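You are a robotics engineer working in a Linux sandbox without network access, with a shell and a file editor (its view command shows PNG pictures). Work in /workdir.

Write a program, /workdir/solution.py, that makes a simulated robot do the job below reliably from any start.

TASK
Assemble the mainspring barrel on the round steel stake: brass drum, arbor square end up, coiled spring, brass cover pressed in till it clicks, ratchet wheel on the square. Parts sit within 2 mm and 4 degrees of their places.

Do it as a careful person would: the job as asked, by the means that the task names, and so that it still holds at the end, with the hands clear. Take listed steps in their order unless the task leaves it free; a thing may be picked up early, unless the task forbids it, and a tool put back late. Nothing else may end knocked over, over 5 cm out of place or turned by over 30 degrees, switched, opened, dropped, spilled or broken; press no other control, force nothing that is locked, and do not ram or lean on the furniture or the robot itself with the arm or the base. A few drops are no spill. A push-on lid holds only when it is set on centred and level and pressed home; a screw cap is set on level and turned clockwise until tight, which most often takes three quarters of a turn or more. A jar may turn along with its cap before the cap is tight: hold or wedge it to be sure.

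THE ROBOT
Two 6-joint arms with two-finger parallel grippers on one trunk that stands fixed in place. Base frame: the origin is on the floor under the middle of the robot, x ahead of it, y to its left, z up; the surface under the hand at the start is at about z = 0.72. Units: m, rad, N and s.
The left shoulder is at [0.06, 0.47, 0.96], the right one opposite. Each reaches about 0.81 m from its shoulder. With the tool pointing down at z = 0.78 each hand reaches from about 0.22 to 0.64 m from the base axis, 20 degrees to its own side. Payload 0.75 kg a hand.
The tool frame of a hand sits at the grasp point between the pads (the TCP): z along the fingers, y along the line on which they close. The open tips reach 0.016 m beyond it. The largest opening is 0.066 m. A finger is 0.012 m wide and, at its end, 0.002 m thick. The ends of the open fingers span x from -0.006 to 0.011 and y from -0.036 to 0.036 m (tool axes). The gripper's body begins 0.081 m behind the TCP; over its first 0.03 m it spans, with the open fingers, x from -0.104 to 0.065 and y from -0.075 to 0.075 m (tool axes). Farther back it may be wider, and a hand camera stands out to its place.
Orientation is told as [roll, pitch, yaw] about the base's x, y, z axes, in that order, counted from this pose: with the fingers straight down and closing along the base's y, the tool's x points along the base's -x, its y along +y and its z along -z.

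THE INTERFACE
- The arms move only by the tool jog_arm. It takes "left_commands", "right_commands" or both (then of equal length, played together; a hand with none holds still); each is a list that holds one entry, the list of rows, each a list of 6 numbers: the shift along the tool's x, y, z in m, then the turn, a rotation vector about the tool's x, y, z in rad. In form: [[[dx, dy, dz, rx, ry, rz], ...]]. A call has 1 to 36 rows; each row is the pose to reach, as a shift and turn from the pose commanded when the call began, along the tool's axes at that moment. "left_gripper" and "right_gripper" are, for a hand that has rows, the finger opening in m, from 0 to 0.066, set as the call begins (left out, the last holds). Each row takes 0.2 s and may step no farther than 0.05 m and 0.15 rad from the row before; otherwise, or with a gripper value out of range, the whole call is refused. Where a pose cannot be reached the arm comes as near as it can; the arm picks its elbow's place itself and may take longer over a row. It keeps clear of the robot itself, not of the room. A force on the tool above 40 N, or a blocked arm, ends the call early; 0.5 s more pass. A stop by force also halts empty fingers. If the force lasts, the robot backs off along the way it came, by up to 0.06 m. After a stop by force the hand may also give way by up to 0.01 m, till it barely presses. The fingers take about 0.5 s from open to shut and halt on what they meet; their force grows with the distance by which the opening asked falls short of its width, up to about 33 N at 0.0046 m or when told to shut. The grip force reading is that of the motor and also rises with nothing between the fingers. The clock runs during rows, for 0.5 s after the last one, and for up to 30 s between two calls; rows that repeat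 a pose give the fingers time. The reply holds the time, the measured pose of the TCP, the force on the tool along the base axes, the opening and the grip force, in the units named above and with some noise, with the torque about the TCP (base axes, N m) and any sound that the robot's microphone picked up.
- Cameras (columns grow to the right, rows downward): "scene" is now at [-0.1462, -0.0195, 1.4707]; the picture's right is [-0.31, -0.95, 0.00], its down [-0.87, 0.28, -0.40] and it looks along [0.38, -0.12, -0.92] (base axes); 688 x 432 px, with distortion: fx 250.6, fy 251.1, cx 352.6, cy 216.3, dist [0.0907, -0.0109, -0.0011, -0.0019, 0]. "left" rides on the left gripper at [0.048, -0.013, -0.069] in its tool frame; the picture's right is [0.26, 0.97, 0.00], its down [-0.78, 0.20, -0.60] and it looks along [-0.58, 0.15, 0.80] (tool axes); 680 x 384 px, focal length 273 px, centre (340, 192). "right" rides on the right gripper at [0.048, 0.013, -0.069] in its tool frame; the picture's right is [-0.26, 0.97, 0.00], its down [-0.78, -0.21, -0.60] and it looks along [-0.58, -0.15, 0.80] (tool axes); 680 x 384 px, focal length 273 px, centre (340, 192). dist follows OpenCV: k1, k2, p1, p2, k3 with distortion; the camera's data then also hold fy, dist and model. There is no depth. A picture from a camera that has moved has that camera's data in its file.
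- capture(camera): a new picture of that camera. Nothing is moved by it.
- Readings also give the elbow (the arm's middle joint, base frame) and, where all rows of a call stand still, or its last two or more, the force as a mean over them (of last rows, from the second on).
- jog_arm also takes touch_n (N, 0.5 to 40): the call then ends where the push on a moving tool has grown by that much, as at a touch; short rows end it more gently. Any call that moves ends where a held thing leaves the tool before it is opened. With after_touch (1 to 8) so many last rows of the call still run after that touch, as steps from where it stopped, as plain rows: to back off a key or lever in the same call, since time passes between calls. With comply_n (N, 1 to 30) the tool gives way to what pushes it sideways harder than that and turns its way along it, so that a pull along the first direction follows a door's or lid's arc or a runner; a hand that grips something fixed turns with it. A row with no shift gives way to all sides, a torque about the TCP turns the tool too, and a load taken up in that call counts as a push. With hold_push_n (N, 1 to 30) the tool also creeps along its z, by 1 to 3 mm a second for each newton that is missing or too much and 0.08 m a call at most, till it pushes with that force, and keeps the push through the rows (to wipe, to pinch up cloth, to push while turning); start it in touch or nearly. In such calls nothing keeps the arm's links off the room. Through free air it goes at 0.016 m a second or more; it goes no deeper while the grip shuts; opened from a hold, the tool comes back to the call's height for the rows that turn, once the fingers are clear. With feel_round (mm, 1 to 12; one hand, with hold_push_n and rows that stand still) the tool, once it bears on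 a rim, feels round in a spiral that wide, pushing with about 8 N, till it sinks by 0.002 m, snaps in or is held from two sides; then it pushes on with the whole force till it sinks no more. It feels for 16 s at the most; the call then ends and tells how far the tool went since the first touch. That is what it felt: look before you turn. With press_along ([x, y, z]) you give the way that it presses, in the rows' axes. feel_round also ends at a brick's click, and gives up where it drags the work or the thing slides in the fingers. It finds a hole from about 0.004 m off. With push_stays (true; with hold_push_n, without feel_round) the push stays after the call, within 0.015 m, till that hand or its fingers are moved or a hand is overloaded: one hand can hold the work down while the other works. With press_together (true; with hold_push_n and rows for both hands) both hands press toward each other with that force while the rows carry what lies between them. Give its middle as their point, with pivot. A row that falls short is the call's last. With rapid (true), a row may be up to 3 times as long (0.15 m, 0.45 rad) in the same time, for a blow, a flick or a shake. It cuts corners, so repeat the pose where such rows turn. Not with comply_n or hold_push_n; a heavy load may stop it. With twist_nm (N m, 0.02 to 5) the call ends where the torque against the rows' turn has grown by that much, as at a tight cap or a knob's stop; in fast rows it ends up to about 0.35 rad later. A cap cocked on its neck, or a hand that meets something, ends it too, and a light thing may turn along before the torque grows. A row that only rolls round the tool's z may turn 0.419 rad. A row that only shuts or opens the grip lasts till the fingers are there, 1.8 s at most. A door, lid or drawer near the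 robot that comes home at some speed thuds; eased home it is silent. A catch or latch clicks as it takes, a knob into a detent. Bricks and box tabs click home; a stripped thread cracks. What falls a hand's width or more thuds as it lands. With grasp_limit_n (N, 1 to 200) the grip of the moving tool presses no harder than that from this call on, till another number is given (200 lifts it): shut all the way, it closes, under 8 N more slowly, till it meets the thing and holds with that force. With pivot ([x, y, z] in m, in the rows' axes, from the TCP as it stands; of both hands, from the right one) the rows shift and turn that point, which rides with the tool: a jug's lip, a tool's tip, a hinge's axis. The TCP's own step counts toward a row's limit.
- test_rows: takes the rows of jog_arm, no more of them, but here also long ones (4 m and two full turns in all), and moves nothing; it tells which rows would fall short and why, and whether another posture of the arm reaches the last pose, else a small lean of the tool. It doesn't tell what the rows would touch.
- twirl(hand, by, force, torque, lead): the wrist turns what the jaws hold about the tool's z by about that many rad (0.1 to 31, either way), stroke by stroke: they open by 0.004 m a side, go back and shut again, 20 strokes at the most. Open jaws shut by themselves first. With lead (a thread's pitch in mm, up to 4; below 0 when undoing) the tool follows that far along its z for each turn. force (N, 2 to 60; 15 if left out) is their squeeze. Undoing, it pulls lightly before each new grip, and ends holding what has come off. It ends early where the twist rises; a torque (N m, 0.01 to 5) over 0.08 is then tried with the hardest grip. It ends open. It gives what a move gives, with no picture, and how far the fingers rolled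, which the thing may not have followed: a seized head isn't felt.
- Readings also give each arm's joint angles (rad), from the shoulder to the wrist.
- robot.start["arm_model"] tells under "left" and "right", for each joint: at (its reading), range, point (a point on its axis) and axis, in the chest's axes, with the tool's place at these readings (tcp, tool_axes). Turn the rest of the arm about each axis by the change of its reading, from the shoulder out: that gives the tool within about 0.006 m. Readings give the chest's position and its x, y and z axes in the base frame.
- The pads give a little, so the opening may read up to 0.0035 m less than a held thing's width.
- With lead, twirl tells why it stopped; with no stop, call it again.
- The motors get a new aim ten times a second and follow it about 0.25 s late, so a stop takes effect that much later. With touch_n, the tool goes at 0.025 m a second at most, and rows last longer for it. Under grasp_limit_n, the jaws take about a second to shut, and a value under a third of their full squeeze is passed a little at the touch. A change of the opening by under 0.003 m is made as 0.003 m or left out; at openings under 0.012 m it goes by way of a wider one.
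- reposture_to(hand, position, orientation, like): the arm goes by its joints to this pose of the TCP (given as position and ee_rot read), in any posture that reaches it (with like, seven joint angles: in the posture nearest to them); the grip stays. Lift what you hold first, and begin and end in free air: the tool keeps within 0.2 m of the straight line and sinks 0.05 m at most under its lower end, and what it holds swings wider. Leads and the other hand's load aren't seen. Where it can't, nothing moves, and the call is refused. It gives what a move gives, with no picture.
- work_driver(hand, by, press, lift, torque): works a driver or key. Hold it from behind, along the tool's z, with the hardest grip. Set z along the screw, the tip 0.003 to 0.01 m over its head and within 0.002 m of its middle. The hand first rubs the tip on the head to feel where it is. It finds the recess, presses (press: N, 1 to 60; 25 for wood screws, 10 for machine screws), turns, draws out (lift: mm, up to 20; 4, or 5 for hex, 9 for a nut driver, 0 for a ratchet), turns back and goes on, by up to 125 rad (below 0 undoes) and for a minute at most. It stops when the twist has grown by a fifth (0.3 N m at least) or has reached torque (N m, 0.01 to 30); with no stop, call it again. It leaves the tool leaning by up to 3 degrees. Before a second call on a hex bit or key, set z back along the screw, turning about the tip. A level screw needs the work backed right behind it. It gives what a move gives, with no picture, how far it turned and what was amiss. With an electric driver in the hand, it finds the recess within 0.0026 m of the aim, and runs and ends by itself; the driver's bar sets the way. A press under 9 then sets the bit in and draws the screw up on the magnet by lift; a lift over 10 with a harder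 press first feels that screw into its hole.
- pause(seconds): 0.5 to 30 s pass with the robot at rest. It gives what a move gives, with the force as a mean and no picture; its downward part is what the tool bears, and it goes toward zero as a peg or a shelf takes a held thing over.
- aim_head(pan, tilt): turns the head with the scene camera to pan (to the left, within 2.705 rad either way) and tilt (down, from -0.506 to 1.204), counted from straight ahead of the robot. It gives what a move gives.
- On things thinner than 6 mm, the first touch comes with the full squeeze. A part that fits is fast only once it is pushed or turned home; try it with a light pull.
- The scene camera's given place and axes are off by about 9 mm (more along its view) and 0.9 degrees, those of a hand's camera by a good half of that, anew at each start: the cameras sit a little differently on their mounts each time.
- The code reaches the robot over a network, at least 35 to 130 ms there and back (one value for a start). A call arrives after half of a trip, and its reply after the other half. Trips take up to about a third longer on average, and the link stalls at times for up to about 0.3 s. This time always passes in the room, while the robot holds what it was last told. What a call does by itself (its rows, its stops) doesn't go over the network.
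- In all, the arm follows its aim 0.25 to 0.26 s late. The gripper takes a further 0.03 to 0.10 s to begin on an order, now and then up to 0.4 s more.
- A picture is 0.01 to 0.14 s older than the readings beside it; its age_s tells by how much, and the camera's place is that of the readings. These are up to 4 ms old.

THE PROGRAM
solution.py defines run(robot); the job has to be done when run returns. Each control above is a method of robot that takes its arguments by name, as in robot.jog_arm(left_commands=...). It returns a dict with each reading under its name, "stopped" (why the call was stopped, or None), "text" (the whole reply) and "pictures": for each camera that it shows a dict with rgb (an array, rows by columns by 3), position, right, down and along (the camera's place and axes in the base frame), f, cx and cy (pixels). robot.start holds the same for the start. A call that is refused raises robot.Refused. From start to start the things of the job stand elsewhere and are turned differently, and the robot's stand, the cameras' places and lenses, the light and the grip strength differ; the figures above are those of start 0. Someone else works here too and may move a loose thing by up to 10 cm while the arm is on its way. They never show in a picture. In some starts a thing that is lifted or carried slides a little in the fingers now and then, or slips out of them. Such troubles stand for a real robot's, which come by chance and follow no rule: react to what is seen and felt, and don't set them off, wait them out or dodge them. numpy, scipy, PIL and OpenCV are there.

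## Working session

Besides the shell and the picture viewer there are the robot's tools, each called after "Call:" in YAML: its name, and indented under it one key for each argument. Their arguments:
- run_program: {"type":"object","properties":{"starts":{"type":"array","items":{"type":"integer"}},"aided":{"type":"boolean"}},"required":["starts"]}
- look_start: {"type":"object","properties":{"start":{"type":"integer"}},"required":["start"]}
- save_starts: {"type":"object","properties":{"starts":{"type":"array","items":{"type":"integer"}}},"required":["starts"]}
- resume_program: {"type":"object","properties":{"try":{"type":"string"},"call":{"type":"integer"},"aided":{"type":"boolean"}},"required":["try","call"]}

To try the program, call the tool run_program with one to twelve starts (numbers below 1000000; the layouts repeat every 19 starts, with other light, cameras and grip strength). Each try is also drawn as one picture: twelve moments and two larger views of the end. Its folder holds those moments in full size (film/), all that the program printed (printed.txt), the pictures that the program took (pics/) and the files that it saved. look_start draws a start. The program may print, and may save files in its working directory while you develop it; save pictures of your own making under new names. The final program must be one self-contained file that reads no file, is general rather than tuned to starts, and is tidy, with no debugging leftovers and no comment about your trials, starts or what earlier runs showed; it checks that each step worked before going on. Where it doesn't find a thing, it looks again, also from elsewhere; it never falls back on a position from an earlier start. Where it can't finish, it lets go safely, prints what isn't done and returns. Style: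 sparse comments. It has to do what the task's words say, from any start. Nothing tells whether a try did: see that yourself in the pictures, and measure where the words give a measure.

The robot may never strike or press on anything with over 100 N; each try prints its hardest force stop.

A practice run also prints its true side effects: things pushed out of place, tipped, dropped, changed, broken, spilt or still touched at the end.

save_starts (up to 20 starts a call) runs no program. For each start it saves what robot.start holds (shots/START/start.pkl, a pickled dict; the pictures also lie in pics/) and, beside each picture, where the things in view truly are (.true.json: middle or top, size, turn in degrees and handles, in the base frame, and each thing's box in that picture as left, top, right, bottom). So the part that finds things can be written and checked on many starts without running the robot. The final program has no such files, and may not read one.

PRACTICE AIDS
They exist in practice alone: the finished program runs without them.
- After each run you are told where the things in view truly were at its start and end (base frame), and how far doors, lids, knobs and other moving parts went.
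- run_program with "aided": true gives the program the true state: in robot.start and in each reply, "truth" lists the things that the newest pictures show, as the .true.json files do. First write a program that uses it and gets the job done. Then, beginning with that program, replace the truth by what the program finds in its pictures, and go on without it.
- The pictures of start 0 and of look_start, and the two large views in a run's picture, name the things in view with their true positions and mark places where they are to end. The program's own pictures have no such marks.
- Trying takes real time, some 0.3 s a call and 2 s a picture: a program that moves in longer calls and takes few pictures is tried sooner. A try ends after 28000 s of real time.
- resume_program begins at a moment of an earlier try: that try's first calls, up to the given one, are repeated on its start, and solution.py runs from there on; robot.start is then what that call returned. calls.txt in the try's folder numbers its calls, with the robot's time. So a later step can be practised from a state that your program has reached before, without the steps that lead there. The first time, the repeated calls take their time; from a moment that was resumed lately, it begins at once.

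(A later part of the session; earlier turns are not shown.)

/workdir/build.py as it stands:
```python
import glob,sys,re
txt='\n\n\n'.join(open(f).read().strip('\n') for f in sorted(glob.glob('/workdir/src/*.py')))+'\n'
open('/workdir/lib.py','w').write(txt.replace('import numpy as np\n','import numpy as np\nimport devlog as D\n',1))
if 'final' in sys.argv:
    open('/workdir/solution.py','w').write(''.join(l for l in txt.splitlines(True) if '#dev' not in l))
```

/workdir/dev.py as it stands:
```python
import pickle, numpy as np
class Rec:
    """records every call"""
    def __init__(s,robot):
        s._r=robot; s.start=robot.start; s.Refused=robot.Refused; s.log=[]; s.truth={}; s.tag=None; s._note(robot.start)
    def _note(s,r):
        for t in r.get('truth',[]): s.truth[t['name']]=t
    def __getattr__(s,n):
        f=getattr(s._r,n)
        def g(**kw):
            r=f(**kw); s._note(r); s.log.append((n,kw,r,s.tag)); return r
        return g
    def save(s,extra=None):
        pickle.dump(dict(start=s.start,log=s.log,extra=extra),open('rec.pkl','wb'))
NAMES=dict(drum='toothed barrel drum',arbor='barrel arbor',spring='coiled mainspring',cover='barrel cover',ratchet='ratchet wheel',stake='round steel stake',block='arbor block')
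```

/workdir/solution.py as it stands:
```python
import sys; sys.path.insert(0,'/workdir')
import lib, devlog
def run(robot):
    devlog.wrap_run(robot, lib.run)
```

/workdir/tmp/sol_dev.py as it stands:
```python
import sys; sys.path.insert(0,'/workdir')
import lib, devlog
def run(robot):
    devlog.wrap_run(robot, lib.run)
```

```bash
cd /workdir; cat devlog.py; cat lg.sh; cat layouts.txt | head -30
```

```text
import numpy as np, time
np.set_printoptions(precision=2,suppress=True,linewidth=200)
F=None; IMS=[]; ROBOT=None; MOVES=[]
def fmt(x):
    if isinstance(x,(float,np.floating)): return f'{x:.2f}'
    if isinstance(x,np.ndarray): return '['+' '.join(f'{v:.1f}' for v in x.ravel())+']'
    return str(x)
def log(*a):
    if F: F.write(f'{len(ROBOT.log):3d} '+' '.join(map(fmt,a))+'\n'); F.flush()
def show(view,items,text):
    if F:
        from viz import draw
        try: IMS.append(draw(view,items,220,f'{len(ROBOT.log)} {text}'))
        except Exception as e: pass
def extra(r): return [l for l in r['text'].split('\n') if l and not l.startswith(('time_s','left_','right_','chest','head','left joints','right joints'))]
def truth(n):
    from dev import NAMES
    t=ROBOT.truth.get(NAMES[n]) if ROBOT else None
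    return t and (np.array(t['centre'])*1000,t['tilt'],t['yaw'])
from dev import NAMES
def wrap_run(robot,go):
    global F,ROBOT
    from dev import Rec
    from viz import sheet
    import traceback
    ROBOT=Rec(robot); F=open('log.txt','w'); t=time.time()
    try: go(ROBOT)
    except Exception as e:
        log('EXC',traceback.format_exc()); print('EXC',repr(e))
    finally:
        ROBOT.save(MOVES)
        if IMS: sheet(IMS,8,'fits.png')
        log('real',time.time()-t)

import pickle
def checkpoint(job,name):
    if not F: return
    rs=[job,*job.hands]; r=job.robot; reps=[h.reply for h in job.hands]
    for o in rs: o.robot=None
    for h in job.hands: h.reply=None
    pickle.dump(job,open(f'ck_{name}_{len(ROBOT.log)}.pkl','wb'))
    for o in rs: o.robot=r
    for h,x in zip(job.hands,reps): h.reply=x
def restore(robot,run,name):
    import glob
    job=pickle.load(open(glob.glob(f'/workdir/runs/{run}/ck_{name}_*.pkl')[0],'rb'))
    for o in [job,*job.hands]: o.robot=robot
    r=robot.pause(seconds=0.5)
    for h in job.hands: h.read(r)
    return job
#!/bin/bash
# lg.sh run [from-pattern] : condensed log
grep -v "  trim \[\|  sink" /workdir/runs/$1/log.txt | sed -n "/${2:-.}/,\$p" | grep -v "^ *File\|^    \|Traceback\|^$" | cut -c1-${3:-170}
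== 0 [0.3716, 0.1918, 1.0313] [0.3351, -0.1153, 0.9982] [-0.311, 1.161] [-0.0, -0.0001, 0.9599] [-0.1462 -0.0195  1.4707] (432, 688, 3) (384, 680, 3) 272.6 272.6 None
    toothed barrel drum [0.315, 0.176, 0.731] [0.06, 0.06, 0.023] 76.0 [0.72, 0.743]
    barrel arbor [0.405, 0.2, 0.758] [0.014, 0.014, 0.057] -85.0 [0.73, 0.787]
    coiled mainspring [0.44, 0.11, 0.727] [0.042, 0.042, 0.015] 66.0 [0.72, 0.735]
    ratchet wheel [0.32, -0.096, 0.726] [0.033, 0.033, 0.011] 10.0 [0.72, 0.731]
    barrel cover [0.33, -0.326, 0.725] [0.047, 0.047, 0.011] 128.0 [0.72, 0.731]
    arbor block [0.405, 0.2, 0.731] [0.06, 0.06, 0.022] -85.0 [0.72, 0.742]
    round steel stake [0.42, 0.0, 0.735] [0.08, 0.08, 0.03] -90.0 [0.72, 0.75]
    solder reel [0.545, 0.105, 0.732] [0.052, 0.052, 0.024] 90.0 [0.72, 0.744]
    socket switch [0.578, -0.016, 0.751] None None None
    steel parts tray [0.56, 0.225, 0.729] [0.13, 0.09, 0.018] 92.0 [0.72, 0.738]
    soldering iron rest [0.67, 0.13, 0.736] [0.11, 0.06, 0.032] 90.0 [0.72, 0.752]
    lighter button [0.687, -0.162, 0.725] None None None
== 1 [0.4191, 0.2198, 0.9696] [0.3223, -0.1457, 1.0192] [0.232, 0.836] [-0.0, 0.0001, 0.96] [-0.1177  0.021   1.4906] (432, 688, 3) (384, 680, 3) 272.6 272.6 None
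    toothed barrel drum [0.397, 0.131, 0.731] [0.06, 0.06, 0.023] 168.0 [0.72, 0.743]
    barrel arbor [0.456, 0.241, 0.758] [0.014, 0.014, 0.057] -87.0 [0.73, 0.787]
    coiled mainspring [0.334, -0.146, 0.727] [0.042, 0.042, 0.015] -38.0 [0.72, 0.735]
    ratchet wheel [0.33, -0.043, 0.726] [0.033, 0.033, 0.011] -90.0 [0.72, 0.731]
    barrel cover [0.494, -0.094, 0.725] [0.047, 0.047, 0.011] 62.0 [0.72, 0.731]
    arbor block [0.456, 0.241, 0.731] [0.06, 0.06, 0.022] -87.0 [0.72, 0.742]
    steel parts tray [0.56, 0.225, 0.729] [0.13, 0.09, 0.018] 92.0 [0.72, 0.738]
    solder reel [0.545, 0.105, 0.732] [0.052, 0.052, 0.024] 90.0 [0.72, 0.744]
    round steel stake [0.42, 0.0, 0.735] [0.08, 0.08, 0.03] -90.0 [0.72, 0.75]
    socket switch [0.578, -0.016, 0.751] None None None
    soldering iron rest [0.67, 0.13, 0.736] [0.11, 0.06, 0.032] 90.0 [0.72, 0.752]
== 2 [0.4622, 0.3619, 0.9915] [0.4548, -0.7143, 0.9335] [0.023, 0.89] [-0.0, 0.0001, 0.96] [-0.1229  0.0018  1.4909] (432, 688, 3) (384, 680, 3) 272.6 272.6 None
    toothed barrel drum [0.417, 0.325, 0.731] [0.06, 0.06, 0.023] 115.0 [0.72, 0.743]
    barrel arbor [0.598, 0.337, 0.758] [0.014, 0.014, 0.057] -66.0 [0.73, 0.787]
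    coiled mainspring [0.432, -0.082, 0.727] [0.042, 0.042, 0.015] 81.0 [0.72, 0.735]
    ratchet wheel [0.451, 0.053, 0.726] [0.033, 0.033, 0.011] 59.0 [0.72, 0.731]
```

```bash
cd /workdir; python3 build.py; cp tmp/sol_dev.py solution.py; python3 -c "import lib; print('ok')"
```

```text
ok
```

Call:
run_program:
  starts: [66,69,70,71,72,73,74,75]
  aided: true

```text
start 66: the program ran to its end; ended at 399 s after 276 calls; force stops 0; side effects: none; picture: runs/023_start66/film.png
truly, at the start (base frame, m): toothed barrel drum middle [0.388, 0.16, 0.731], turned 172.0 degrees; barrel arbor middle [0.408, 0.286, 0.758], turned -106.0 degrees; coiled mainspring middle [0.307, 0.25, 0.727], turned -140.0 degrees; ratchet wheel middle [0.463, 0.139, 0.726], turned -51.0 degrees; barrel cover middle [0.399, -0.122, 0.725], turned -32.0 degrees; arbor block middle [0.408, 0.286, 0.731], turned -106.0 degrees; steel parts tray middle [0.56, 0.275, 0.729], turned 92.0 degrees; solder reel middle [0.545, 0.155, 0.732], turned 90.0 degrees; round steel stake middle [0.42, 0.05, 0.735], turned -90.0 degrees; soldering iron rest middle [0.67, 0.18, 0.736], turned 90.0 degrees; socket switch middle [0.578, 0.035, 0.751], turned to -12.0 degrees (shut -12.0, open 12.0)
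truly, at the end (base frame, m): toothed barrel drum middle [0.42, 0.05, 0.757], turned 16.0 degrees; barrel arbor middle [0.42, 0.049, 0.766], turned -153.0 degrees; ratchet wheel middle [0.42, 0.049, 0.783], turned -63.0 degrees; barrel cover middle [0.42, 0.05, 0.772], turned 146.0 degrees; tub lid middle [0.538, -0.675, 0.756], turned 90.0 degrees; black screw tub middle [0.538, -0.675, 0.739], turned 90.0 degrees; arbor block middle [0.409, 0.286, 0.731], turned -106.0 degrees; steel parts tray middle [0.56, 0.275, 0.729], turned 92.0 degrees
truly, parts that move: socket switch turns from -12 (shut) to 12 (open) degrees: -12 at the start, -12 to -12 on the way, -12 at the end
The barrel is assembled.

start 69: the program ran to its end; ended at 450 s after 279 calls; force stops 0; side effects: wb drum is still touched; wb spring is still touched; picture: runs/023_start69/film.png
truly, at the start (base frame, m): toothed barrel drum middle [0.354, 0.185, 0.731], turned 99.0 degrees; barrel arbor middle [0.459, 0.233, 0.758], turned -112.0 degrees; coiled mainspring middle [0.34, -0.21, 0.727], turned -140.0 degrees; ratchet wheel middle [0.377, -0.052, 0.726], turned -147.0 degrees; barrel cover middle [0.523, -0.121, 0.725], turned -101.0 degrees; arbor block middle [0.459, 0.233, 0.731], turned -112.0 degrees; steel parts tray middle [0.61, 0.275, 0.729], turned 92.0 degrees; solder reel middle [0.595, 0.155, 0.732], turned 90.0 degrees; round steel stake middle [0.47, 0.05, 0.735], turned -90.0 degrees; socket switch middle [0.628, 0.034, 0.751], turned to -12.0 degrees (shut -12.0, open 12.0); soldering iron rest middle [0.72, 0.18, 0.736], turned 90.0 degrees
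truly, at the end (base frame, m): toothed barrel drum middle [0.404, 0.521, 0.994], turned -100.0 degrees; barrel arbor middle [0.402, 0.52, 1.002], turned -9.0 degrees; coiled mainspring middle [0.402, 0.52, 1.004], turned 83.0 degrees; ratchet wheel middle [0.377, -0.052, 0.726], turned -147.0 degrees; barrel cover middle [0.523, -0.121, 0.725], turned -101.0 degrees; tub lid middle [0.588, -0.675, 0.756], turned 90.0 degrees; black screw tub middle [0.588, -0.675, 0.739], turned 90.0 degrees; arbor block middle [0.458, 0.234, 0.731], turned -112.0 degrees; steel parts tray middle [0.61, 0.275, 0.729], turned 92.0 degrees
truly, parts that move: socket switch turns from -12 (shut) to 12 (open) degrees: -12 at the start, -12 to -12 on the way, -12 at the end
trouble: the drum was not found
trouble: the spring is not in its place
trouble: the spring was not found
trouble: the spring was not found
trouble: the spring was not found
trouble: the spring was not found
trouble: the spring was not found
trouble: the spring was not found
trouble: the spring was not found
Not done: spring, cover, ratchet, because the spring was not found.

start 70: the program ran to its end; ended at 369 s after 189 calls; force stops 0; side effects: none; picture: runs/023_start70/film.png
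truly, at the start (base frame, m): toothed barrel drum middle [0.315, 0.049, 0.731], turned -21.0 degrees; barrel arbor middle [0.351, 0.236, 0.758], turned -69.0 degrees; coiled mainspring middle [0.427, 0.146, 0.727], turned 159.0 degrees; ratchet wheel middle [0.362, -0.138, 0.726], turned -29.0 degrees; barrel cover middle [0.467, -0.107, 0.725], turned -50.0 degrees; arbor block middle [0.351, 0.236, 0.731], turned -69.0 degrees; solder reel middle [0.545, 0.155, 0.732], turned 90.0 degrees; steel parts tray middle [0.56, 0.275, 0.729], turned 92.0 degrees; round steel stake middle [0.42, 0.05, 0.735], turned -90.0 degrees; socket switch middle [0.578, 0.034, 0.751], turned to -12.0 degrees (shut -12.0, open 12.0); soldering iron rest middle [0.67, 0.18, 0.736], turned 90.0 degrees
truly, at the end (base frame, m): toothed barrel drum middle [0.398, 0.065, 0.761], turned -57.0 degrees; barrel arbor middle [0.398, 0.065, 0.774], turned -118.0 degrees; coiled mainspring middle [0.399, 0.065, 0.761], turned -60.0 degrees; ratchet wheel middle [0.362, -0.138, 0.726], turned -29.0 degrees; barrel cover middle [0.467, -0.107, 0.725], turned -50.0 degrees; tub lid middle [0.538, -0.675, 0.756], turned 90.0 degrees; black screw tub middle [0.538, -0.675, 0.739], turned 90.0 degrees; arbor block middle [0.352, 0.234, 0.731], turned -70.0 degrees; steel parts tray middle [0.56, 0.275, 0.729], turned 92.0 degrees
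truly, parts that move: socket switch turns from -12 (shut) to 12 (open) degrees: -12 at the start, -12 to -12 on the way, -12 at the end
trouble: the stake was not found
trouble: the stake was not found
trouble: the stake was not found
trouble: the stake was not found
trouble: the stake was not found
trouble: the stake was not found
trouble: the stake was not found
trouble: the stake was not found
Not done: spring, cover, ratchet, because the stake was not found.

start 71: the program ran to its end; ended at 403 s after 270 calls; force stops 0; side effects: none; picture: runs/023_start71/film.png
truly, at the start (base frame, m): toothed barrel drum middle [0.422, 0.16, 0.731], turned -137.0 degrees; barrel arbor middle [0.46, 0.276, 0.758], turned -86.0 degrees; coiled mainspring middle [0.525, 0.171, 0.727], turned 34.0 degrees; ratchet wheel middle [0.48, -0.036, 0.726], turned 87.0 degrees; barrel cover middle [0.421, -0.181, 0.725], turned -55.0 degrees; arbor block middle [0.46, 0.276, 0.731], turned -86.0 degrees; round steel stake middle [0.52, 0.05, 0.735], turned -90.0 degrees
truly, at the end (base frame, m): toothed barrel drum middle [0.521, 0.05, 0.757], turned 180.0 degrees; barrel arbor middle [0.521, 0.05, 0.766], turned -132.0 degrees; ratchet wheel middle [0.521, 0.05, 0.783], turned 48.0 degrees; barrel cover middle [0.521, 0.05, 0.772], turned 32.0 degrees; arbor block middle [0.461, 0.275, 0.731], turned -86.0 degrees; tub lid middle [0.638, -0.675, 0.756], turned 90.0 degrees; black screw tub middle [0.638, -0.675, 0.739], turned 90.0 degrees
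truly, parts that move: socket switch turns from -12 (shut) to 12 (open) degrees: -12 at the start, -12 to -12 on the way, -12 at the end
The barrel is assembled.

start 72: the program ran to its end; ended at 357 s after 242 calls; force stops 0; side effects: none; picture: runs/023_start72/film.png
truly, at the start (base frame, m): toothed barrel drum middle [0.366, 0.196, 0.731], turned -54.0 degrees; barrel arbor middle [0.415, 0.303, 0.758], turned -100.0 degrees; coiled mainspring middle [0.403, -0.098, 0.727], turned 24.0 degrees; ratchet wheel middle [0.39, 0.111, 0.726], turned -80.0 degrees; barrel cover middle [0.497, 0.188, 0.725], turned 116.0 degrees; arbor block middle [0.415, 0.303, 0.731], turned -100.0 degrees; round steel stake middle [0.47, 0.05, 0.735], turned -90.0 degrees; steel parts tray middle [0.61, 0.275, 0.729], turned 92.0 degrees; solder reel middle [0.595, 0.155, 0.732], turned 90.0 degrees; socket switch middle [0.628, 0.034, 0.751], turned to -12.0 degrees (shut -12.0, open 12.0)
truly, at the end (base frame, m): toothed barrel drum middle [0.47, 0.049, 0.757], turned -88.0 degrees; barrel arbor middle [0.47, 0.049, 0.766], turned -143.0 degrees; ratchet wheel middle [0.471, 0.048, 0.783], turned -143.0 degrees; barrel cover middle [0.47, 0.049, 0.772], turned 119.0 degrees; tub lid middle [0.588, -0.675, 0.756], turned 90.0 degrees; arbor block middle [0.417, 0.302, 0.731], turned -100.0 degrees; black screw tub middle [0.588, -0.675, 0.739], turned 90.0 degrees; steel parts tray middle [0.61, 0.275, 0.729], turned 92.0 degrees
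truly, parts that move: socket switch turns from -12 (shut) to 12 (open) degrees: -12 at the start, -12 to -12 on the way, -12 at the end; lighter button slides from 0 (shut) to 4 (open) mm: -0 at the start, -0 to -0 on the way, -0 at the end
The barrel is assembled.

start 73: the program ran to its end; ended at 370 s after 272 calls; force stops 0; side effects: none; picture: runs/023_start73/film.png
truly, at the start (base frame, m): toothed barrel drum middle [0.447, 0.207, 0.731], turned -78.0 degrees; barrel arbor middle [0.345, 0.265, 0.758], turned -108.0 degrees; coiled mainspring middle [0.283, 0.043, 0.727], turned 12.0 degrees; ratchet wheel middle [0.384, -0.061, 0.726], turned -52.0 degrees; barrel cover middle [0.329, 0.142, 0.725], turned 80.0 degrees; arbor block middle [0.345, 0.265, 0.731], turned -108.0 degrees; round steel stake middle [0.42, 0.1, 0.735], turned -90.0 degrees; steel parts tray middle [0.56, 0.325, 0.729], turned 92.0 degrees; solder reel middle [0.545, 0.205, 0.732], turned 90.0 degrees; socket switch middle [0.578, 0.084, 0.751], turned to -12.0 degrees (shut -12.0, open 12.0); soldering iron rest middle [0.67, 0.23, 0.736], turned 90.0 degrees; lighter button middle [0.687, -0.062, 0.725], slid to -0.0 (shut 0.0, open 0.004)
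truly, at the end (base frame, m): toothed barrel drum middle [0.421, 0.099, 0.757], turned -130.0 degrees; barrel arbor middle [0.42, 0.099, 0.766], turned -128.0 degrees; ratchet wheel middle [0.421, 0.099, 0.783], turned -38.0 degrees; barrel cover middle [0.421, 0.099, 0.772], turned 77.0 degrees; tub lid middle [0.538, -0.625, 0.756], turned 90.0 degrees; black screw tub middle [0.538, -0.625, 0.739], turned 90.0 degrees; steel parts tray middle [0.56, 0.325, 0.729], turned 92.0 degrees; arbor block middle [0.346, 0.266, 0.731], turned -110.0 degrees; solder reel middle [0.545, 0.205, 0.732], turned 90.0 degrees
truly, parts that move: socket switch turns from -12 (shut) to 12 (open) degrees: -12 at the start, -12 to -12 on the way, -12 at the end; lighter button slides from 0 (shut) to 4 (open) mm: -0 at the start, -0 to -0 on the way, -0 at the end
trouble: the drum was not found
trouble: the left arm stopped short: stopped in row 6 (left hand): the held thi
The barrel is assembled.

start 74: the program ran to its end; ended at 468 s after 323 calls; force stops 0; side effects: none; picture: runs/023_start74/film.png
truly, at the start (base frame, m): toothed barrel drum middle [0.423, 0.205, 0.731], turned 18.0 degrees; barrel arbor middle [0.408, 0.296, 0.758], turned -89.0 degrees; coiled mainspring middle [0.412, -0.024, 0.727], turned 17.0 degrees; ratchet wheel middle [0.543, -0.096, 0.726], turned 55.0 degrees; barrel cover middle [0.303, 0.15, 0.725], turned 29.0 degrees; arbor block middle [0.408, 0.296, 0.731], turned -89.0 degrees; round steel stake middle [0.47, 0.1, 0.735], turned -90.0 degrees; solder reel middle [0.595, 0.205, 0.732], turned 90.0 degrees; steel parts tray middle [0.61, 0.325, 0.729], turned 92.0 degrees; socket switch middle [0.628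, 0.085, 0.751], turned to -12.0 degrees (shut -12.0, open 12.0); soldering iron rest middle [0.72, 0.23, 0.736], turned 90.0 degrees
truly, at the end (base frame, m): toothed barrel drum middle [0.47, 0.11, 0.757], turned -1.0 degrees; barrel arbor middle [0.47, 0.11, 0.766], turned -89.0 degrees; coiled mainspring middle [0.47, 0.11, 0.757], turned 77.0 degrees; ratchet wheel middle [0.543, -0.096, 0.726], turned 55.0 degrees; barrel cover middle [0.303, 0.15, 0.725], turned 29.0 degrees; tub lid middle [0.588, -0.625, 0.756], turned 90.0 degrees; black screw tub middle [0.588, -0.625, 0.739], turned 90.0 degrees; arbor block middle [0.408, 0.296, 0.731], turned -89.0 degrees; steel parts tray middle [0.61, 0.325, 0.729], turned 92.0 degrees
truly, parts that move: socket switch turns from -12 (shut) to 12 (open) degrees: -12 at the start, -12 to -12 on the way, -12 at the end; lighter button slides from 0 (shut) to 4 (open) mm: -0 at the start, -0 to -0 on the way, -0 at the end
trouble: the spring is not in its place
trouble: the spring was not gripped
trouble: the spring was not gripped
trouble: the spring was not gripped
trouble: the spring was not gripped
trouble: the spring was not gripped
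trouble: the spring was not gripped
trouble: the spring was not gripped
Not done: spring, cover, ratchet, because the spring was not gripped.

start 75: the program ran to its end; ended at 486 s after 333 calls; force stops 0; side effects: none; picture: runs/023_start75/film.png
truly, at the start (base frame, m): toothed barrel drum middle [0.407, 0.121, 0.731], turned 157.0 degrees; barrel arbor middle [0.4, 0.258, 0.758], turned -110.0 degrees; coiled mainspring middle [0.531, -0.096, 0.727], turned 10.0 degrees; ratchet wheel middle [0.536, 0.194, 0.726], turned 108.0 degrees; barrel cover middle [0.428, -0.092, 0.725], turned -124.0 degrees; arbor block middle [0.4, 0.258, 0.731], turned -110.0 degrees; round steel stake middle [0.52, 0.1, 0.735], turned -90.0 degrees
truly, at the end (base frame, m): toothed barrel drum middle [0.521, 0.098, 0.757], turned 143.0 degrees; barrel arbor middle [0.521, 0.098, 0.766], turned -148.0 degrees; ratchet wheel middle [0.521, 0.098, 0.783], turned 122.0 degrees; barrel cover middle [0.521, 0.098, 0.772], turned 117.0 degrees; tub lid middle [0.638, -0.625, 0.756], turned 90.0 degrees; black screw tub middle [0.638, -0.625, 0.739], turned 90.0 degrees; arbor block middle [0.403, 0.257, 0.731], turned -110.0 degrees; steel parts tray middle [0.66, 0.325, 0.729], turned 92.0 degrees
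truly, parts that move: socket switch turns from -12 (shut) to 12 (open) degrees: -12 at the start, -12 to -12 on the way, -12 at the end
trouble: the spring was not found
trouble: the right arm stopped short: stopped in row 6 (right hand): the held t
trouble: the right arm stopped short: stopped in row 7 (right hand): the held t
The barrel is assembled.
```

```bash
cd /workdir; for s in 69 70 74; do echo "#### $s"; sed -n '/===== spring/,$p' runs/023_start$s/log.txt | grep -v "^ *File\|^    \|Traceback\|^$" | head -62 | cut -c1-175; done
```

```text
#### 69
112 ===== spring
114 yaw right 1.44 cost 0.12 [0.9 0.7 1.7 -0.3 1.2 -0.4]
116 refind spring 1.89 d [5.4 9.0 -0.5] sag [-0.0 0.0 -0.0] at [335.6 -204.2 719.5]
117 yaw right 1.44 cost -0.99 [0.9 0.8 1.6 -0.2 1.2 -0.4]
119 refind spring 1.71 d [1.3 -1.8 -2.8] sag [0.0 0.0 0.0] at [336.9 -206.0 716.8]
121 refind spring 1.65 d [0.3 -0.5 -0.1] sag [0.0 0.0 0.0] at [337.2 -206.5 716.6]
121   trim [-0.1 1.3 4.3] lag [2.4 2.9 2.3 2.7 -0.8 1.1]
122   sink [-0.4 0.7 3.7] lag [3.3 4.1 1.6 3.5 2.0 1.2]
123   sink [-0.2 0.5 0.9] lag [2.1 1.4 2.6 4.2 1.8 1.6]
123 grasp miss [0.4 0.3 0.9]
125 gripped 40.50 [-0.3 -1.7 10.8] 32.60
128 held spring 2.15 [-0.0 -1.8 11.7] tilt [-28.7 0.3] spin -83.67 w 40.50
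128 spot [380.0 20.0 720.0]
129 yaw right 2.88 cost 0.14 [1.2 1.1 0.9 -0.6 1.1 -1.5]
132   sink [-0.7 0.2 55.7] lag [-1.3 11.0 6.2 8.1 10.8 -3.1]
133   sink [-1.0 -0.3 50.4] lag [-1.8 9.7 3.5 8.3 4.2 -6.0]
134   sink [-1.5 -0.9 44.3] lag [-1.9 11.7 -1.2 10.8 7.6 -7.2]
135   sink [-2.4 -3.3 36.7] lag [-1.9 9.4 4.3 10.5 6.6 -6.1]
136   sink [-0.7 -0.5 32.2] lag [-0.8 9.3 1.0 3.5 6.6 -0.1]
137   sink [-0.0 -0.8 29.7] lag [2.9 1.7 7.5 -1.7 1.6 4.5]
138   sink [1.9 1.2 29.6] lag [2.4 -0.0 6.7 -9.0 3.2 2.4]
139   sink [1.9 1.6 29.6] lag [1.7 -0.2 1.8 -7.3 6.5 -8.3]
140   sink [2.0 1.7 29.6] lag [-2.6 -2.5 1.4 -7.4 6.4 -5.9]
146 yaw left 3.80 cost 0.22 [1.1 1.1 0.9 -0.4 1.3 -1.2]
148 refind spring 1.62 d [1.4 -7.5 6.3] sag [0.5 0.8 0.4] at [383.4 14.2 720.9]
149 yaw left 3.80 cost -0.89 [1.1 1.1 0.9 -0.4 1.3 -1.2]
151 refind spring 1.54 d [-1.1 0.8 -1.2] sag [0.5 0.8 0.4] at [382.3 15.0 719.6]
153 refind spring 1.61 d [-0.6 -0.3 -0.7] sag [0.5 0.8 0.4] at [381.6 14.7 719.0]
153   trim [0.2 -0.1 4.2] lag [-1.5 8.1 0.1 4.8 0.1 -3.3]
154   sink [-0.8 1.6 2.0] lag [-1.1 9.7 2.6 3.8 4.4 0.0]
155   sink [-0.9 1.8 -1.8] lag [3.5 12.2 1.0 3.2 8.7 -0.2]
155 grasp miss [-0.4 -2.0 -1.8]
157 gripped 40.80 [3.4 -0.8 8.2] 33.80
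160 held spring 1.87 [2.2 -1.7 8.8] tilt [-27.8 -0.0] spin -131.43 w 40.80
161 yaw left 3.67 cost -0.74 [1.0 1.1 0.8 -0.5 1.2 -1.5]
163 held spring 1.71 [2.2 -1.7 9.0] tilt [-27.7 -0.3] spin -131.40 w 40.80
163 refind stake 1.65 d [-1.0 -0.1 -0.2] sag [-0.2 1.1 0.1] at [468.4 44.4 719.6]
163   seat drum 2.44 [-0.1 -0.2 26.0] tilt [-0.0 0.0] spin 15.63 (array([471.,  49., 757.]), 0, 111.0)
163   seat arbor 2.04 [0.2 -0.4 17.7] tilt [-0.8 0.2] spin 17.95 (array([470.,  49., 766.]), 0, -158.0)
165 held spring 1.64 [2.4 -1.7 9.3] tilt [-27.8 -1.0] spin -131.18 w 40.80
165 refind stake 1.19 d [0.1 0.9 -0.7] sag [-0.2 1.2 0.1] at [468.5 45.4 718.9]
165   trim [-1.9 -0.8 2.9] lag [3.9 2.2 27.5 0.3 -11.1 4.0]
166   trim [-0.4 0.6 2.5] lag [3.2 5.1 23.1 0.6 -7.6 3.7]
168 held spring 1.62 [1.9 -2.3 8.7] tilt [-26.5 -6.5] spin -130.23 w 40.80
168 refind stake 1.41 d [-0.7 0.2 0.1] sag [-0.2 1.2 0.1] at [467.8 45.5 718.9]
168   trim [0.4 -0.1 4.0] lag [-3.4 5.0 17.7 8.6 -0.4 -3.8]
170   sink [-0.1 -0.9 8.5] lag [3.4 9.5 11.2 0.2 0.5 -0.8]
171   sink [0.3 -1.9 5.6] lag [3.5 3.1 14.0 0.1 -10.4 5.5]
172   sink [-0.7 0.7 0.6] lag [3.4 6.9 14.7 5.1 -4.8 10.0]
172 down [-0.7 0.7 42.4] lag [3.4 6.9 14.7 5.1 -4.8 10.0] [-2.9, 4.8, 1.2]
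172 end [-0.7 0.7 42.4] lag [3.4 6.9 14.7 5.1 -4.8 10.0] [-2.9, 4.8, 1.2]
178 refind stake 1.16 d [-17.9 -5.7 -2.5] sag [-0.1 -1.8 0.1] at [449.9 39.8 716.4]
180 refind stake 1.15 d [-19.4 -2.8 11.3] sag [-4.3 -0.9 -2.0] at [430.4 37.0 727.7]
182 refind stake 1.10 d [-17.8 -8.7 6.8] sag [-4.3 1.4 -2.0] at [412.6 28.3 734.5]
184 refind stake 1.20 d [-19.8 0.3 7.6] sag [-10.2 0.8 -4.8] at [392.8 28.6 742.1]
184   seat drum 1.93 [-0.4 0.7 21.6] tilt [-0.0 0.0] spin 15.77 (array([395.,  34., 819.]), 5, 110.0)
184   seat arbor 0.78 [0.3 -0.1 17.7] tilt [-1.2 0.6] spin 20.11 (array([395.,  35., 828.]), 5, -159.0)
184   seat spring 0.87 [1.6 1.5 32.0] tilt [-0.0 0.0] spin 76.20 (array([395.,  36., 829.]), 5, -66.0)
186 refind stake 1.20 d [-16.4 -5.3 -0.4] sag [-8.4 -0.5 -3.8] at [376.3 23.0 741.7]
188 refind stake 1.15 d [-18.0 1.2 6.4] sag [-11.9 -1.2 -5.5] at [358.3 24.2 748.1]
190 refind stake 1.14 d [-20.9 -8.0 14.5] sag [-11.8 -2.0 -5.3] at [337.5 16.2 762.6]
192 refind stake 1.16 d [-20.3 -7.1 15.2] sag [-11.8 -2.9 -5.2] at [317.1 9.1 777.8]
#### 70
111 ===== spring
112 yaw left 0.65 cost 0.22 [0.5 0.9 1.4 0.5 1.1 1.0]
115 refind spring 1.51 d [3.5 1.5 3.4] sag [1.4 -1.3 -3.1] at [426.0 150.6 723.4]
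116 yaw left 0.65 cost -1.00 [0.5 0.9 1.3 0.5 1.1 1.0]
118 refind spring 1.60 d [0.4 -1.9 -4.4] sag [1.3 -1.3 -3.1] at [426.4 148.6 719.0]
120 refind spring 1.58 d [0.3 -0.5 0.2] sag [1.3 -1.3 -3.1] at [426.6 148.1 719.2]
120   trim [1.0 0.4 4.1] lag [-2.5 5.1 13.9 -5.8 -0.3 5.5]
121   sink [1.3 -0.1 3.8] lag [-3.0 5.4 12.1 -5.4 0.1 2.2]
122   sink [1.5 -0.5 0.9] lag [-2.9 2.9 13.2 -3.0 -3.6 -4.6]
122 grasp miss [0.9 -1.3 0.9]
124 gripped 41.00 [-0.7 -1.7 9.9] 32.80
127 held spring 1.82 [-1.0 -1.2 10.4] tilt [-27.7 -2.2] spin -40.50 w 41.00
128 yaw left 3.67 cost -0.79 [1.0 1.0 1.0 -0.5 1.3 -1.3]
130 held spring 1.59 [-0.8 -1.3 10.1] tilt [-28.2 -2.3] spin -40.65 w 41.00
130 refind stake 1.64 d [-0.8 -0.2 0.4] sag [2.0 -0.4 -2.8] at [422.8 52.5 721.8]
130   seat drum 2.21 [0.1 -0.2 26.0] tilt [0.0 0.0] spin -14.22 (array([420.,  50., 757.]), 0, -36.0)
130   seat arbor 1.80 [0.2 -0.2 17.7] tilt [-0.1 0.1] spin -10.51 (array([420.,  50., 766.]), 0, -102.0)
132 held spring 1.67 [-0.9 -1.4 10.3] tilt [-28.0 -1.5] spin -40.74 w 41.00
132 refind stake 1.50 d [-0.2 0.8 -0.0] sag [2.0 -0.4 -2.8] at [422.6 53.3 721.8]
132   trim [-0.6 -0.7 3.0] lag [2.1 9.3 10.8 7.8 -0.1 -2.6]
134 held spring 1.73 [-0.5 -1.0 7.8] tilt [-28.3 -3.9] spin -40.38 w 41.00
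134 refind stake 1.50 d [-0.2 -0.2 -0.1] sag [2.1 -0.4 -2.8] at [422.4 53.1 721.6]
134   trim [0.0 1.0 6.3] lag [2.9 9.5 -4.7 5.1 8.7 -6.1]
135   trim [-0.6 1.0 5.3] lag [-2.5 12.7 -7.6 6.0 10.0 -3.6]
136   trim [-0.7 1.0 5.1] lag [-2.4 12.9 -7.1 5.9 11.0 -3.1]
137   trim [-0.4 0.0 4.1] lag [2.7 12.7 -3.9 6.0 5.3 -3.7]
139   sink [-1.5 0.8 7.9] lag [-1.3 6.3 2.4 4.9 1.0 1.9]
140   sink [-0.1 0.0 4.0] lag [1.9 7.7 2.9 5.8 1.1 -1.6]
141   sink [-0.4 0.8 2.1] lag [-2.7 4.1 4.0 5.0 7.4 -9.9]
142   sink [0.3 -0.9 1.2] lag [-1.5 4.6 6.7 0.6 -2.0 4.8]
142 down [0.3 -0.9 43.0] lag [-1.5 4.6 6.7 0.6 -2.0 4.8] [0.4, -1.5, 2.5]
142 end [0.3 -0.9 43.0] lag [-1.5 4.6 6.7 0.6 -2.0 4.8] [0.4, -1.5, 2.5]
148 refind stake 0.75 d [0.0 0.0 0.0] sag [2.1 -0.4 -2.8] at [422.4 53.1 721.6]
148 refind stake 0.75 d [0.0 0.0 0.0] sag [2.1 -0.4 -2.8] at [422.4 53.1 721.6]
148 TROUBLE Lost('the stake was not found')
151 survey stake [553.6 304.7 720.0] 0.13 (array([420.,  50., 735.]), 0, -90.0)
153 refind stake 0.18 d [0.0 0.0 0.0] sag [1.4 -1.3 -3.1] at [553.6 304.7 720.0]
153 refind stake 0.18 d [0.0 0.0 0.0] sag [1.4 -1.3 -3.1] at [553.6 304.7 720.0]
153 TROUBLE Lost('the stake was not found')
156 survey stake [555.6 247.2 720.0] 0.11 (array([420.,  50., 735.]), 0, -90.0)
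158 refind stake 0.22 d [0.0 0.0 0.0] sag [2.1 -0.4 -2.8] at [555.6 247.2 720.0]
158 refind stake 0.30 d [0.0 0.0 0.0] sag [2.1 -0.4 -2.8] at [555.6 247.2 720.0]
158 TROUBLE Lost('the stake was not found')
161 survey stake [422.4 53.5 720.0] 0.04 (array([420.,  50., 735.]), 0, -90.0)
163 refind stake 0.73 d [0.0 0.0 0.0] sag [2.1 -0.4 -2.8] at [422.4 53.5 720.0]
163 refind stake 0.73 d [0.0 0.0 0.0] sag [2.1 -0.4 -2.8] at [422.4 53.5 720.0]
163 TROUBLE Lost('the stake was not found')
166 survey stake [422.4 56.0 720.0] 0.04 (array([420.,  50., 735.]), 0, -90.0)
168 refind stake 0.73 d [0.0 0.0 0.0] sag [2.1 -0.4 -2.8] at [422.4 56.0 720.0]
168 refind stake 0.73 d [0.0 0.0 0.0] sag [2.1 -0.4 -2.8] at [422.4 56.0 720.0]
168 TROUBLE Lost('the stake was not found')
171 survey stake [553.6 302.1 720.0] 0.12 (array([420.,  50., 735.]), 0, -90.0)
173 refind stake 0.17 d [0.0 0.0 0.0] sag [1.4 -1.3 -3.1] at [553.6 302.1 720.0]
173 refind stake 0.17 d [0.0 0.0 0.0] sag [1.4 -1.3 -3.1] at [553.6 302.1 720.0]
173 TROUBLE Lost('the stake was not found')
176 survey stake [555.6 247.3 720.0] 0.12 (array([420.,  50., 735.]), 0, -90.0)
178 refind stake 0.22 d [0.0 0.0 0.0] sag [2.1 -0.4 -2.8] at [555.6 247.3 720.0]
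178 refind stake 0.30 d [0.0 0.0 0.0] sag [2.1 -0.4 -2.8] at [555.6 247.3 720.0]
178 TROUBLE Lost('the stake was not found')
181 survey stake [422.4 56.0 720.0] 0.04 (array([420.,  50., 735.]), 0, -90.0)
183 refind stake 0.75 d [0.0 0.0 0.0] sag [2.1 -0.4 -2.8] at [422.4 56.0 720.0]
183 refind stake 0.75 d [0.0 0.0 0.0] sag [2.1 -0.4 -2.8] at [422.4 56.0 720.0]
#### 74
107 ===== spring
108 yaw left 3.14 cost 0.06 [1.1 1.1 1.0 -0.4 1.0 -1.8]
110 refind spring 1.79 d [12.3 -0.7 -3.2] sag [1.5 3.2 -2.0] at [411.6 -23.7 716.8]
111 yaw left 3.14 cost -0.98 [1.1 1.1 0.9 -0.4 1.0 -1.8]
113 refind spring 1.79 d [-0.2 3.0 0.3] sag [1.5 3.2 -2.0] at [411.5 -20.8 717.1]
115 refind spring 1.60 d [-0.2 0.6 0.2] sag [1.5 3.2 -2.0] at [411.3 -20.2 717.3]
115   trim [1.1 -1.2 4.5] lag [0.1 12.1 -10.5 5.1 8.8 -3.7]
116   trim [-0.4 2.1 2.3] lag [-4.6 13.2 -6.1 5.3 -4.6 -5.5]
117   trim [-0.9 1.2 2.2] lag [-2.7 14.0 -6.8 3.3 12.1 -4.5]
118   sink [-0.8 1.8 0.5] lag [3.2 9.3 -4.2 1.0 9.4 -1.5]
118 grasp miss [0.8 -1.8 0.5]
120 gripped 40.00 [1.1 2.6 10.1] 32.70
123 held spring 1.75 [1.7 0.8 10.8] tilt [-24.0 -2.2] spin 179.92 w 40.00
124 yaw left 4.06 cost -0.85 [0.9 1.1 0.9 -0.3 1.4 -1.2]
126 held spring 1.54 [1.7 0.8 10.9] tilt [-23.7 -2.3] spin 179.93 w 40.00
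126 refind stake 1.77 d [-0.6 -0.2 0.4] sag [1.4 3.0 -2.1] at [466.7 102.1 717.6]
126   seat drum 2.45 [-0.2 -0.3 25.9] tilt [0.0 0.0] spin -22.79 (array([470., 100., 757.]), 0, -4.0)
126   seat arbor 2.15 [0.3 -0.5 17.7] tilt [-0.1 -0.0] spin -21.29 (array([470., 100., 766.]), 0, -117.0)
128 held spring 1.84 [1.4 0.3 10.4] tilt [-24.7 -4.3] spin 179.83 w 40.00
128 refind stake 1.59 d [0.8 -0.4 -0.1] sag [1.5 3.0 -2.0] at [467.4 101.7 717.5]
128   trim [-0.8 -1.1 5.4] lag [4.4 14.0 0.4 4.4 3.8 2.8]
130 held spring 1.66 [1.1 -0.3 9.5] tilt [-24.9 -7.0] spin 179.78 w 40.00
130 refind stake 1.54 d [-0.2 0.1 -0.1] sag [1.5 3.2 -2.0] at [467.2 101.8 717.5]
130   trim [1.7 -0.1 5.9] lag [0.0 6.1 15.0 7.4 -8.6 -1.6]
131   trim [1.7 -0.4 5.9] lag [-5.5 7.5 12.1 7.5 -7.9 -1.8]
132   trim [-0.0 -0.5 5.7] lag [-3.4 15.8 -1.9 6.2 3.8 -0.4]
134   sink [-0.1 0.8 7.1] lag [1.5 18.1 -7.5 0.1 4.3 -9.9]
135   sink [-1.3 1.5 3.6] lag [-3.2 4.9 1.7 -1.2 3.7 -1.4]
136   sink [-0.6 -0.9 -1.4] lag [-2.3 18.7 -12.5 1.4 11.2 -2.7]
136 down [-0.6 -0.9 40.4] lag [-2.3 18.7 -12.5 1.4 11.2 -2.7] [4.0, -3.5, 3.7]
136 end [-0.6 -0.9 40.4] lag [-2.3 18.7 -12.5 1.4 11.2 -2.7] [4.0, -3.5, 3.7]
142 refind stake 1.59 d [1.9 -1.7 -0.1] sag [1.9 2.6 -1.9] at [469.1 100.1 717.4]
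142   seat drum 2.46 [-0.1 -0.5 25.7] tilt [0.0 0.0] spin -22.79 (array([472.,  98., 757.]), 0, -3.0)
142   seat arbor 2.15 [0.4 -0.7 17.7] tilt [-0.6 1.0] spin -26.68 (array([472.,  98., 766.]), 0, -117.0)
142   seat spring 0.75 [-2.1 0.6 42.0] tilt [-0.0 0.0] spin 54.62 (array([473.,  98., 757.]), 0, 74.0)
144 refind stake 1.61 d [0.6 -0.2 -0.2] sag [2.0 2.6 -1.8] at [469.7 99.8 717.2]
144   seat drum 2.46 [-0.1 -0.5 25.7] tilt [0.0 0.0] spin -22.79 (array([472.,  98., 757.]), 0, -3.0)
144   seat arbor 2.20 [0.3 -0.7 17.6] tilt [-0.4 0.9] spin -25.42 (array([472.,  98., 766.]), 0, -117.0)
144   seat spring 0.78 [-2.1 0.4 42.1] tilt [-0.0 0.0] spin 54.62 (array([473.,  98., 757.]), 0, 74.0)
144 TROUBLE Trouble('the spring is not in its place')
145 yaw left 1.05 cost 33.75 [0.6 0.9 1.2 0.5 1.1 1.5]
148 refind spring 2.02 d [2.5 -4.6 -0.6] sag [2.0 1.9 -1.8] at [472.1 95.2 765.9]
149 yaw left 4.19 cost 30.18 [0.9 1.1 0.7 -0.4 1.5 -1.1]
152 refind spring 1.49 d [-1.3 3.4 -12.7] sag [2.0 2.6 -1.8] at [470.8 98.6 753.2]
153 yaw left 0.92 cost 34.14 [0.6 0.9 1.1 0.4 1.2 1.3]
156 refind spring 1.97 d [1.1 -3.6 13.1] sag [2.0 1.9 -1.8] at [471.9 94.9 766.4]
157 yaw left 4.19 cost 29.49 [0.9 1.1 0.7 -0.4 1.5 -1.1]
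160 refind spring 1.92 d [-2.6 4.6 -6.6] sag [2.0 2.5 -1.8] at [469.2 99.5 759.8]
162 refind spring 1.41 d [0.9 -0.6 -8.6] sag [2.0 2.5 -1.8] at [470.2 98.9 751.1]
164 refind spring 1.30 d [0.1 0.1 -0.7] sag [2.0 2.6 -1.8] at [470.3 99.0 750.4]
164   trim [0.8 -1.2 5.1] lag [1.3 9.9 8.5 7.0 1.8 -5.3]
165   sink [0.3 -1.3 4.9] lag [-1.8 6.3 13.4 4.7 -5.4 3.9]
166   sink [1.1 -0.5 4.0] lag [1.8 3.8 14.2 4.4 -7.6 1.0]
167   sink [0.6 -0.7 4.3] lag [-2.7 4.6 10.1 3.5 -2.9 0.4]
168   sink [1.3 -1.6 3.8] lag [-2.7 5.3 5.3 4.1 5.7 -0.4]
169   sink [0.5 -0.6 0.9] lag [-3.0 12.1 -2.1 4.9 2.0 -1.8]
169 grasp miss [0.3 0.7 0.9]
171 gripped 52.90 [1.2 1.5 11.2] 32.50
173 TROUBLE Trouble('the spring was not gripped')
176 yaw left 4.06 cost 36.63 [0.9 1.1 0.9 -0.4 1.4 -1.2]
178 refind spring 1.99 d [-0.3 0.6 9.8] sag [2.0 2.6 -1.8] at [469.9 99.6 760.2]
179 yaw left 4.06 cost 31.56 [0.9 1.0 0.9 -0.4 1.4 -1.2]
```

```bash
cd /workdir; cat crop.py; cat dev.py; cat replay.py
```

```text
import sys,pickle,cv2,numpy as np
# crop.py out scale run:call[:x0,y0,x1,y1] ...
ims=[];C={}
for a in sys.argv[3:]:
    p=a.split(':'); R=C.setdefault(p[0],None) or pickle.load(open(f'runs/{p[0]}/rec.pkl','rb')); C[p[0]]=R
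    im=list(R['log'][int(p[1])-1][2]['pictures'].values())[0]['rgb'][...,::-1]
    x0,y0,x1,y1=map(int,p[2].split(',')) if len(p)>2 else (170,60,510,384)
    im=cv2.resize(im[y0:y1,x0:x1],None,fx=float(sys.argv[2]),fy=float(sys.argv[2]),interpolation=cv2.INTER_CUBIC).copy()
    cv2.putText(im,p[0][4:]+':'+p[1],(2,12),0,.4,(255,0,255)); ims.append(im)
n=int(sys.argv[1]); H=max(i.shape[0] for i in ims); W=max(i.shape[1] for i in ims)
ims=[np.pad(i,((0,H-i.shape[0]),(0,W-i.shape[1]),(0,0))) for i in ims]+[np.zeros((H,W,3),np.uint8)]*(-len(ims)%n)
cv2.imwrite('tmp/s.png',np.vstack([np.hstack(ims[i:i+n]) for i in range(0,len(ims),n)]))
import pickle, numpy as np
class Rec:
    """records every call"""
    def __init__(s,robot):
        s._r=robot; s.start=robot.start; s.Refused=robot.Refused; s.log=[]; s.truth={}; s.tag=None; s._note(robot.start)
    def _note(s,r):
        for t in r.get('truth',[]): s.truth[t['name']]=t
    def __getattr__(s,n):
        f=getattr(s._r,n)
        def g(**kw):
            r=f(**kw); s._note(r); s.log.append((n,kw,r,s.tag)); return r
        return g
    def save(s,extra=None):
        pickle.dump(dict(start=s.start,log=s.log,extra=extra),open('rec.pkl','wb'))
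NAMES=dict(drum='toothed barrel drum',arbor='barrel arbor',spring='coiled mainspring',cover='barrel cover',ratchet='ratchet wheel',stake='round steel stake',block='arbor block')
import pickle,numpy as np,re
from lib import *
import devlog as D
from viz import draw,sheet
class Fake:
    def __init__(s,run):
        s.R=pickle.load(open(f'/workdir/runs/{run}/rec.pkl','rb')); s.start=s.R['start']; s.log=s.R['log']; s.hands={}
    def hand(s,side):
        if side not in s.hands:
            h=Hand(s,side); shots=[(View(s.start['pictures'][side]),h.width)]
            for n,kw,r,t in s.log:
                if n=='capture' and kw['camera']==side and len(shots)<3:
                    h.read(r) if side+'_position' in r else None
                    shots.append((View(r['pictures'][side]),w))
                if side+'_gripper_width' in r: w=1000*r[side+'_gripper_width']
            h.calibrate(shots); s.hands[side]=h
        return s.hands[side]
    def at(s,i):
        "state at the capture logged as call i"
        n,kw,r,t=s.log[i-1]; side=kw['camera']; h=s.hand(side)
        h.read([x[2] for x in s.log[:i] if side+'_position' in x[2]][-1]); s.capture=lambda camera:r
        s.truth={t['name']:t for x in [s.start]+[y[2] for y in s.log[:i]] for t in x.get('truth',[])}
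        return h,h.look()
```

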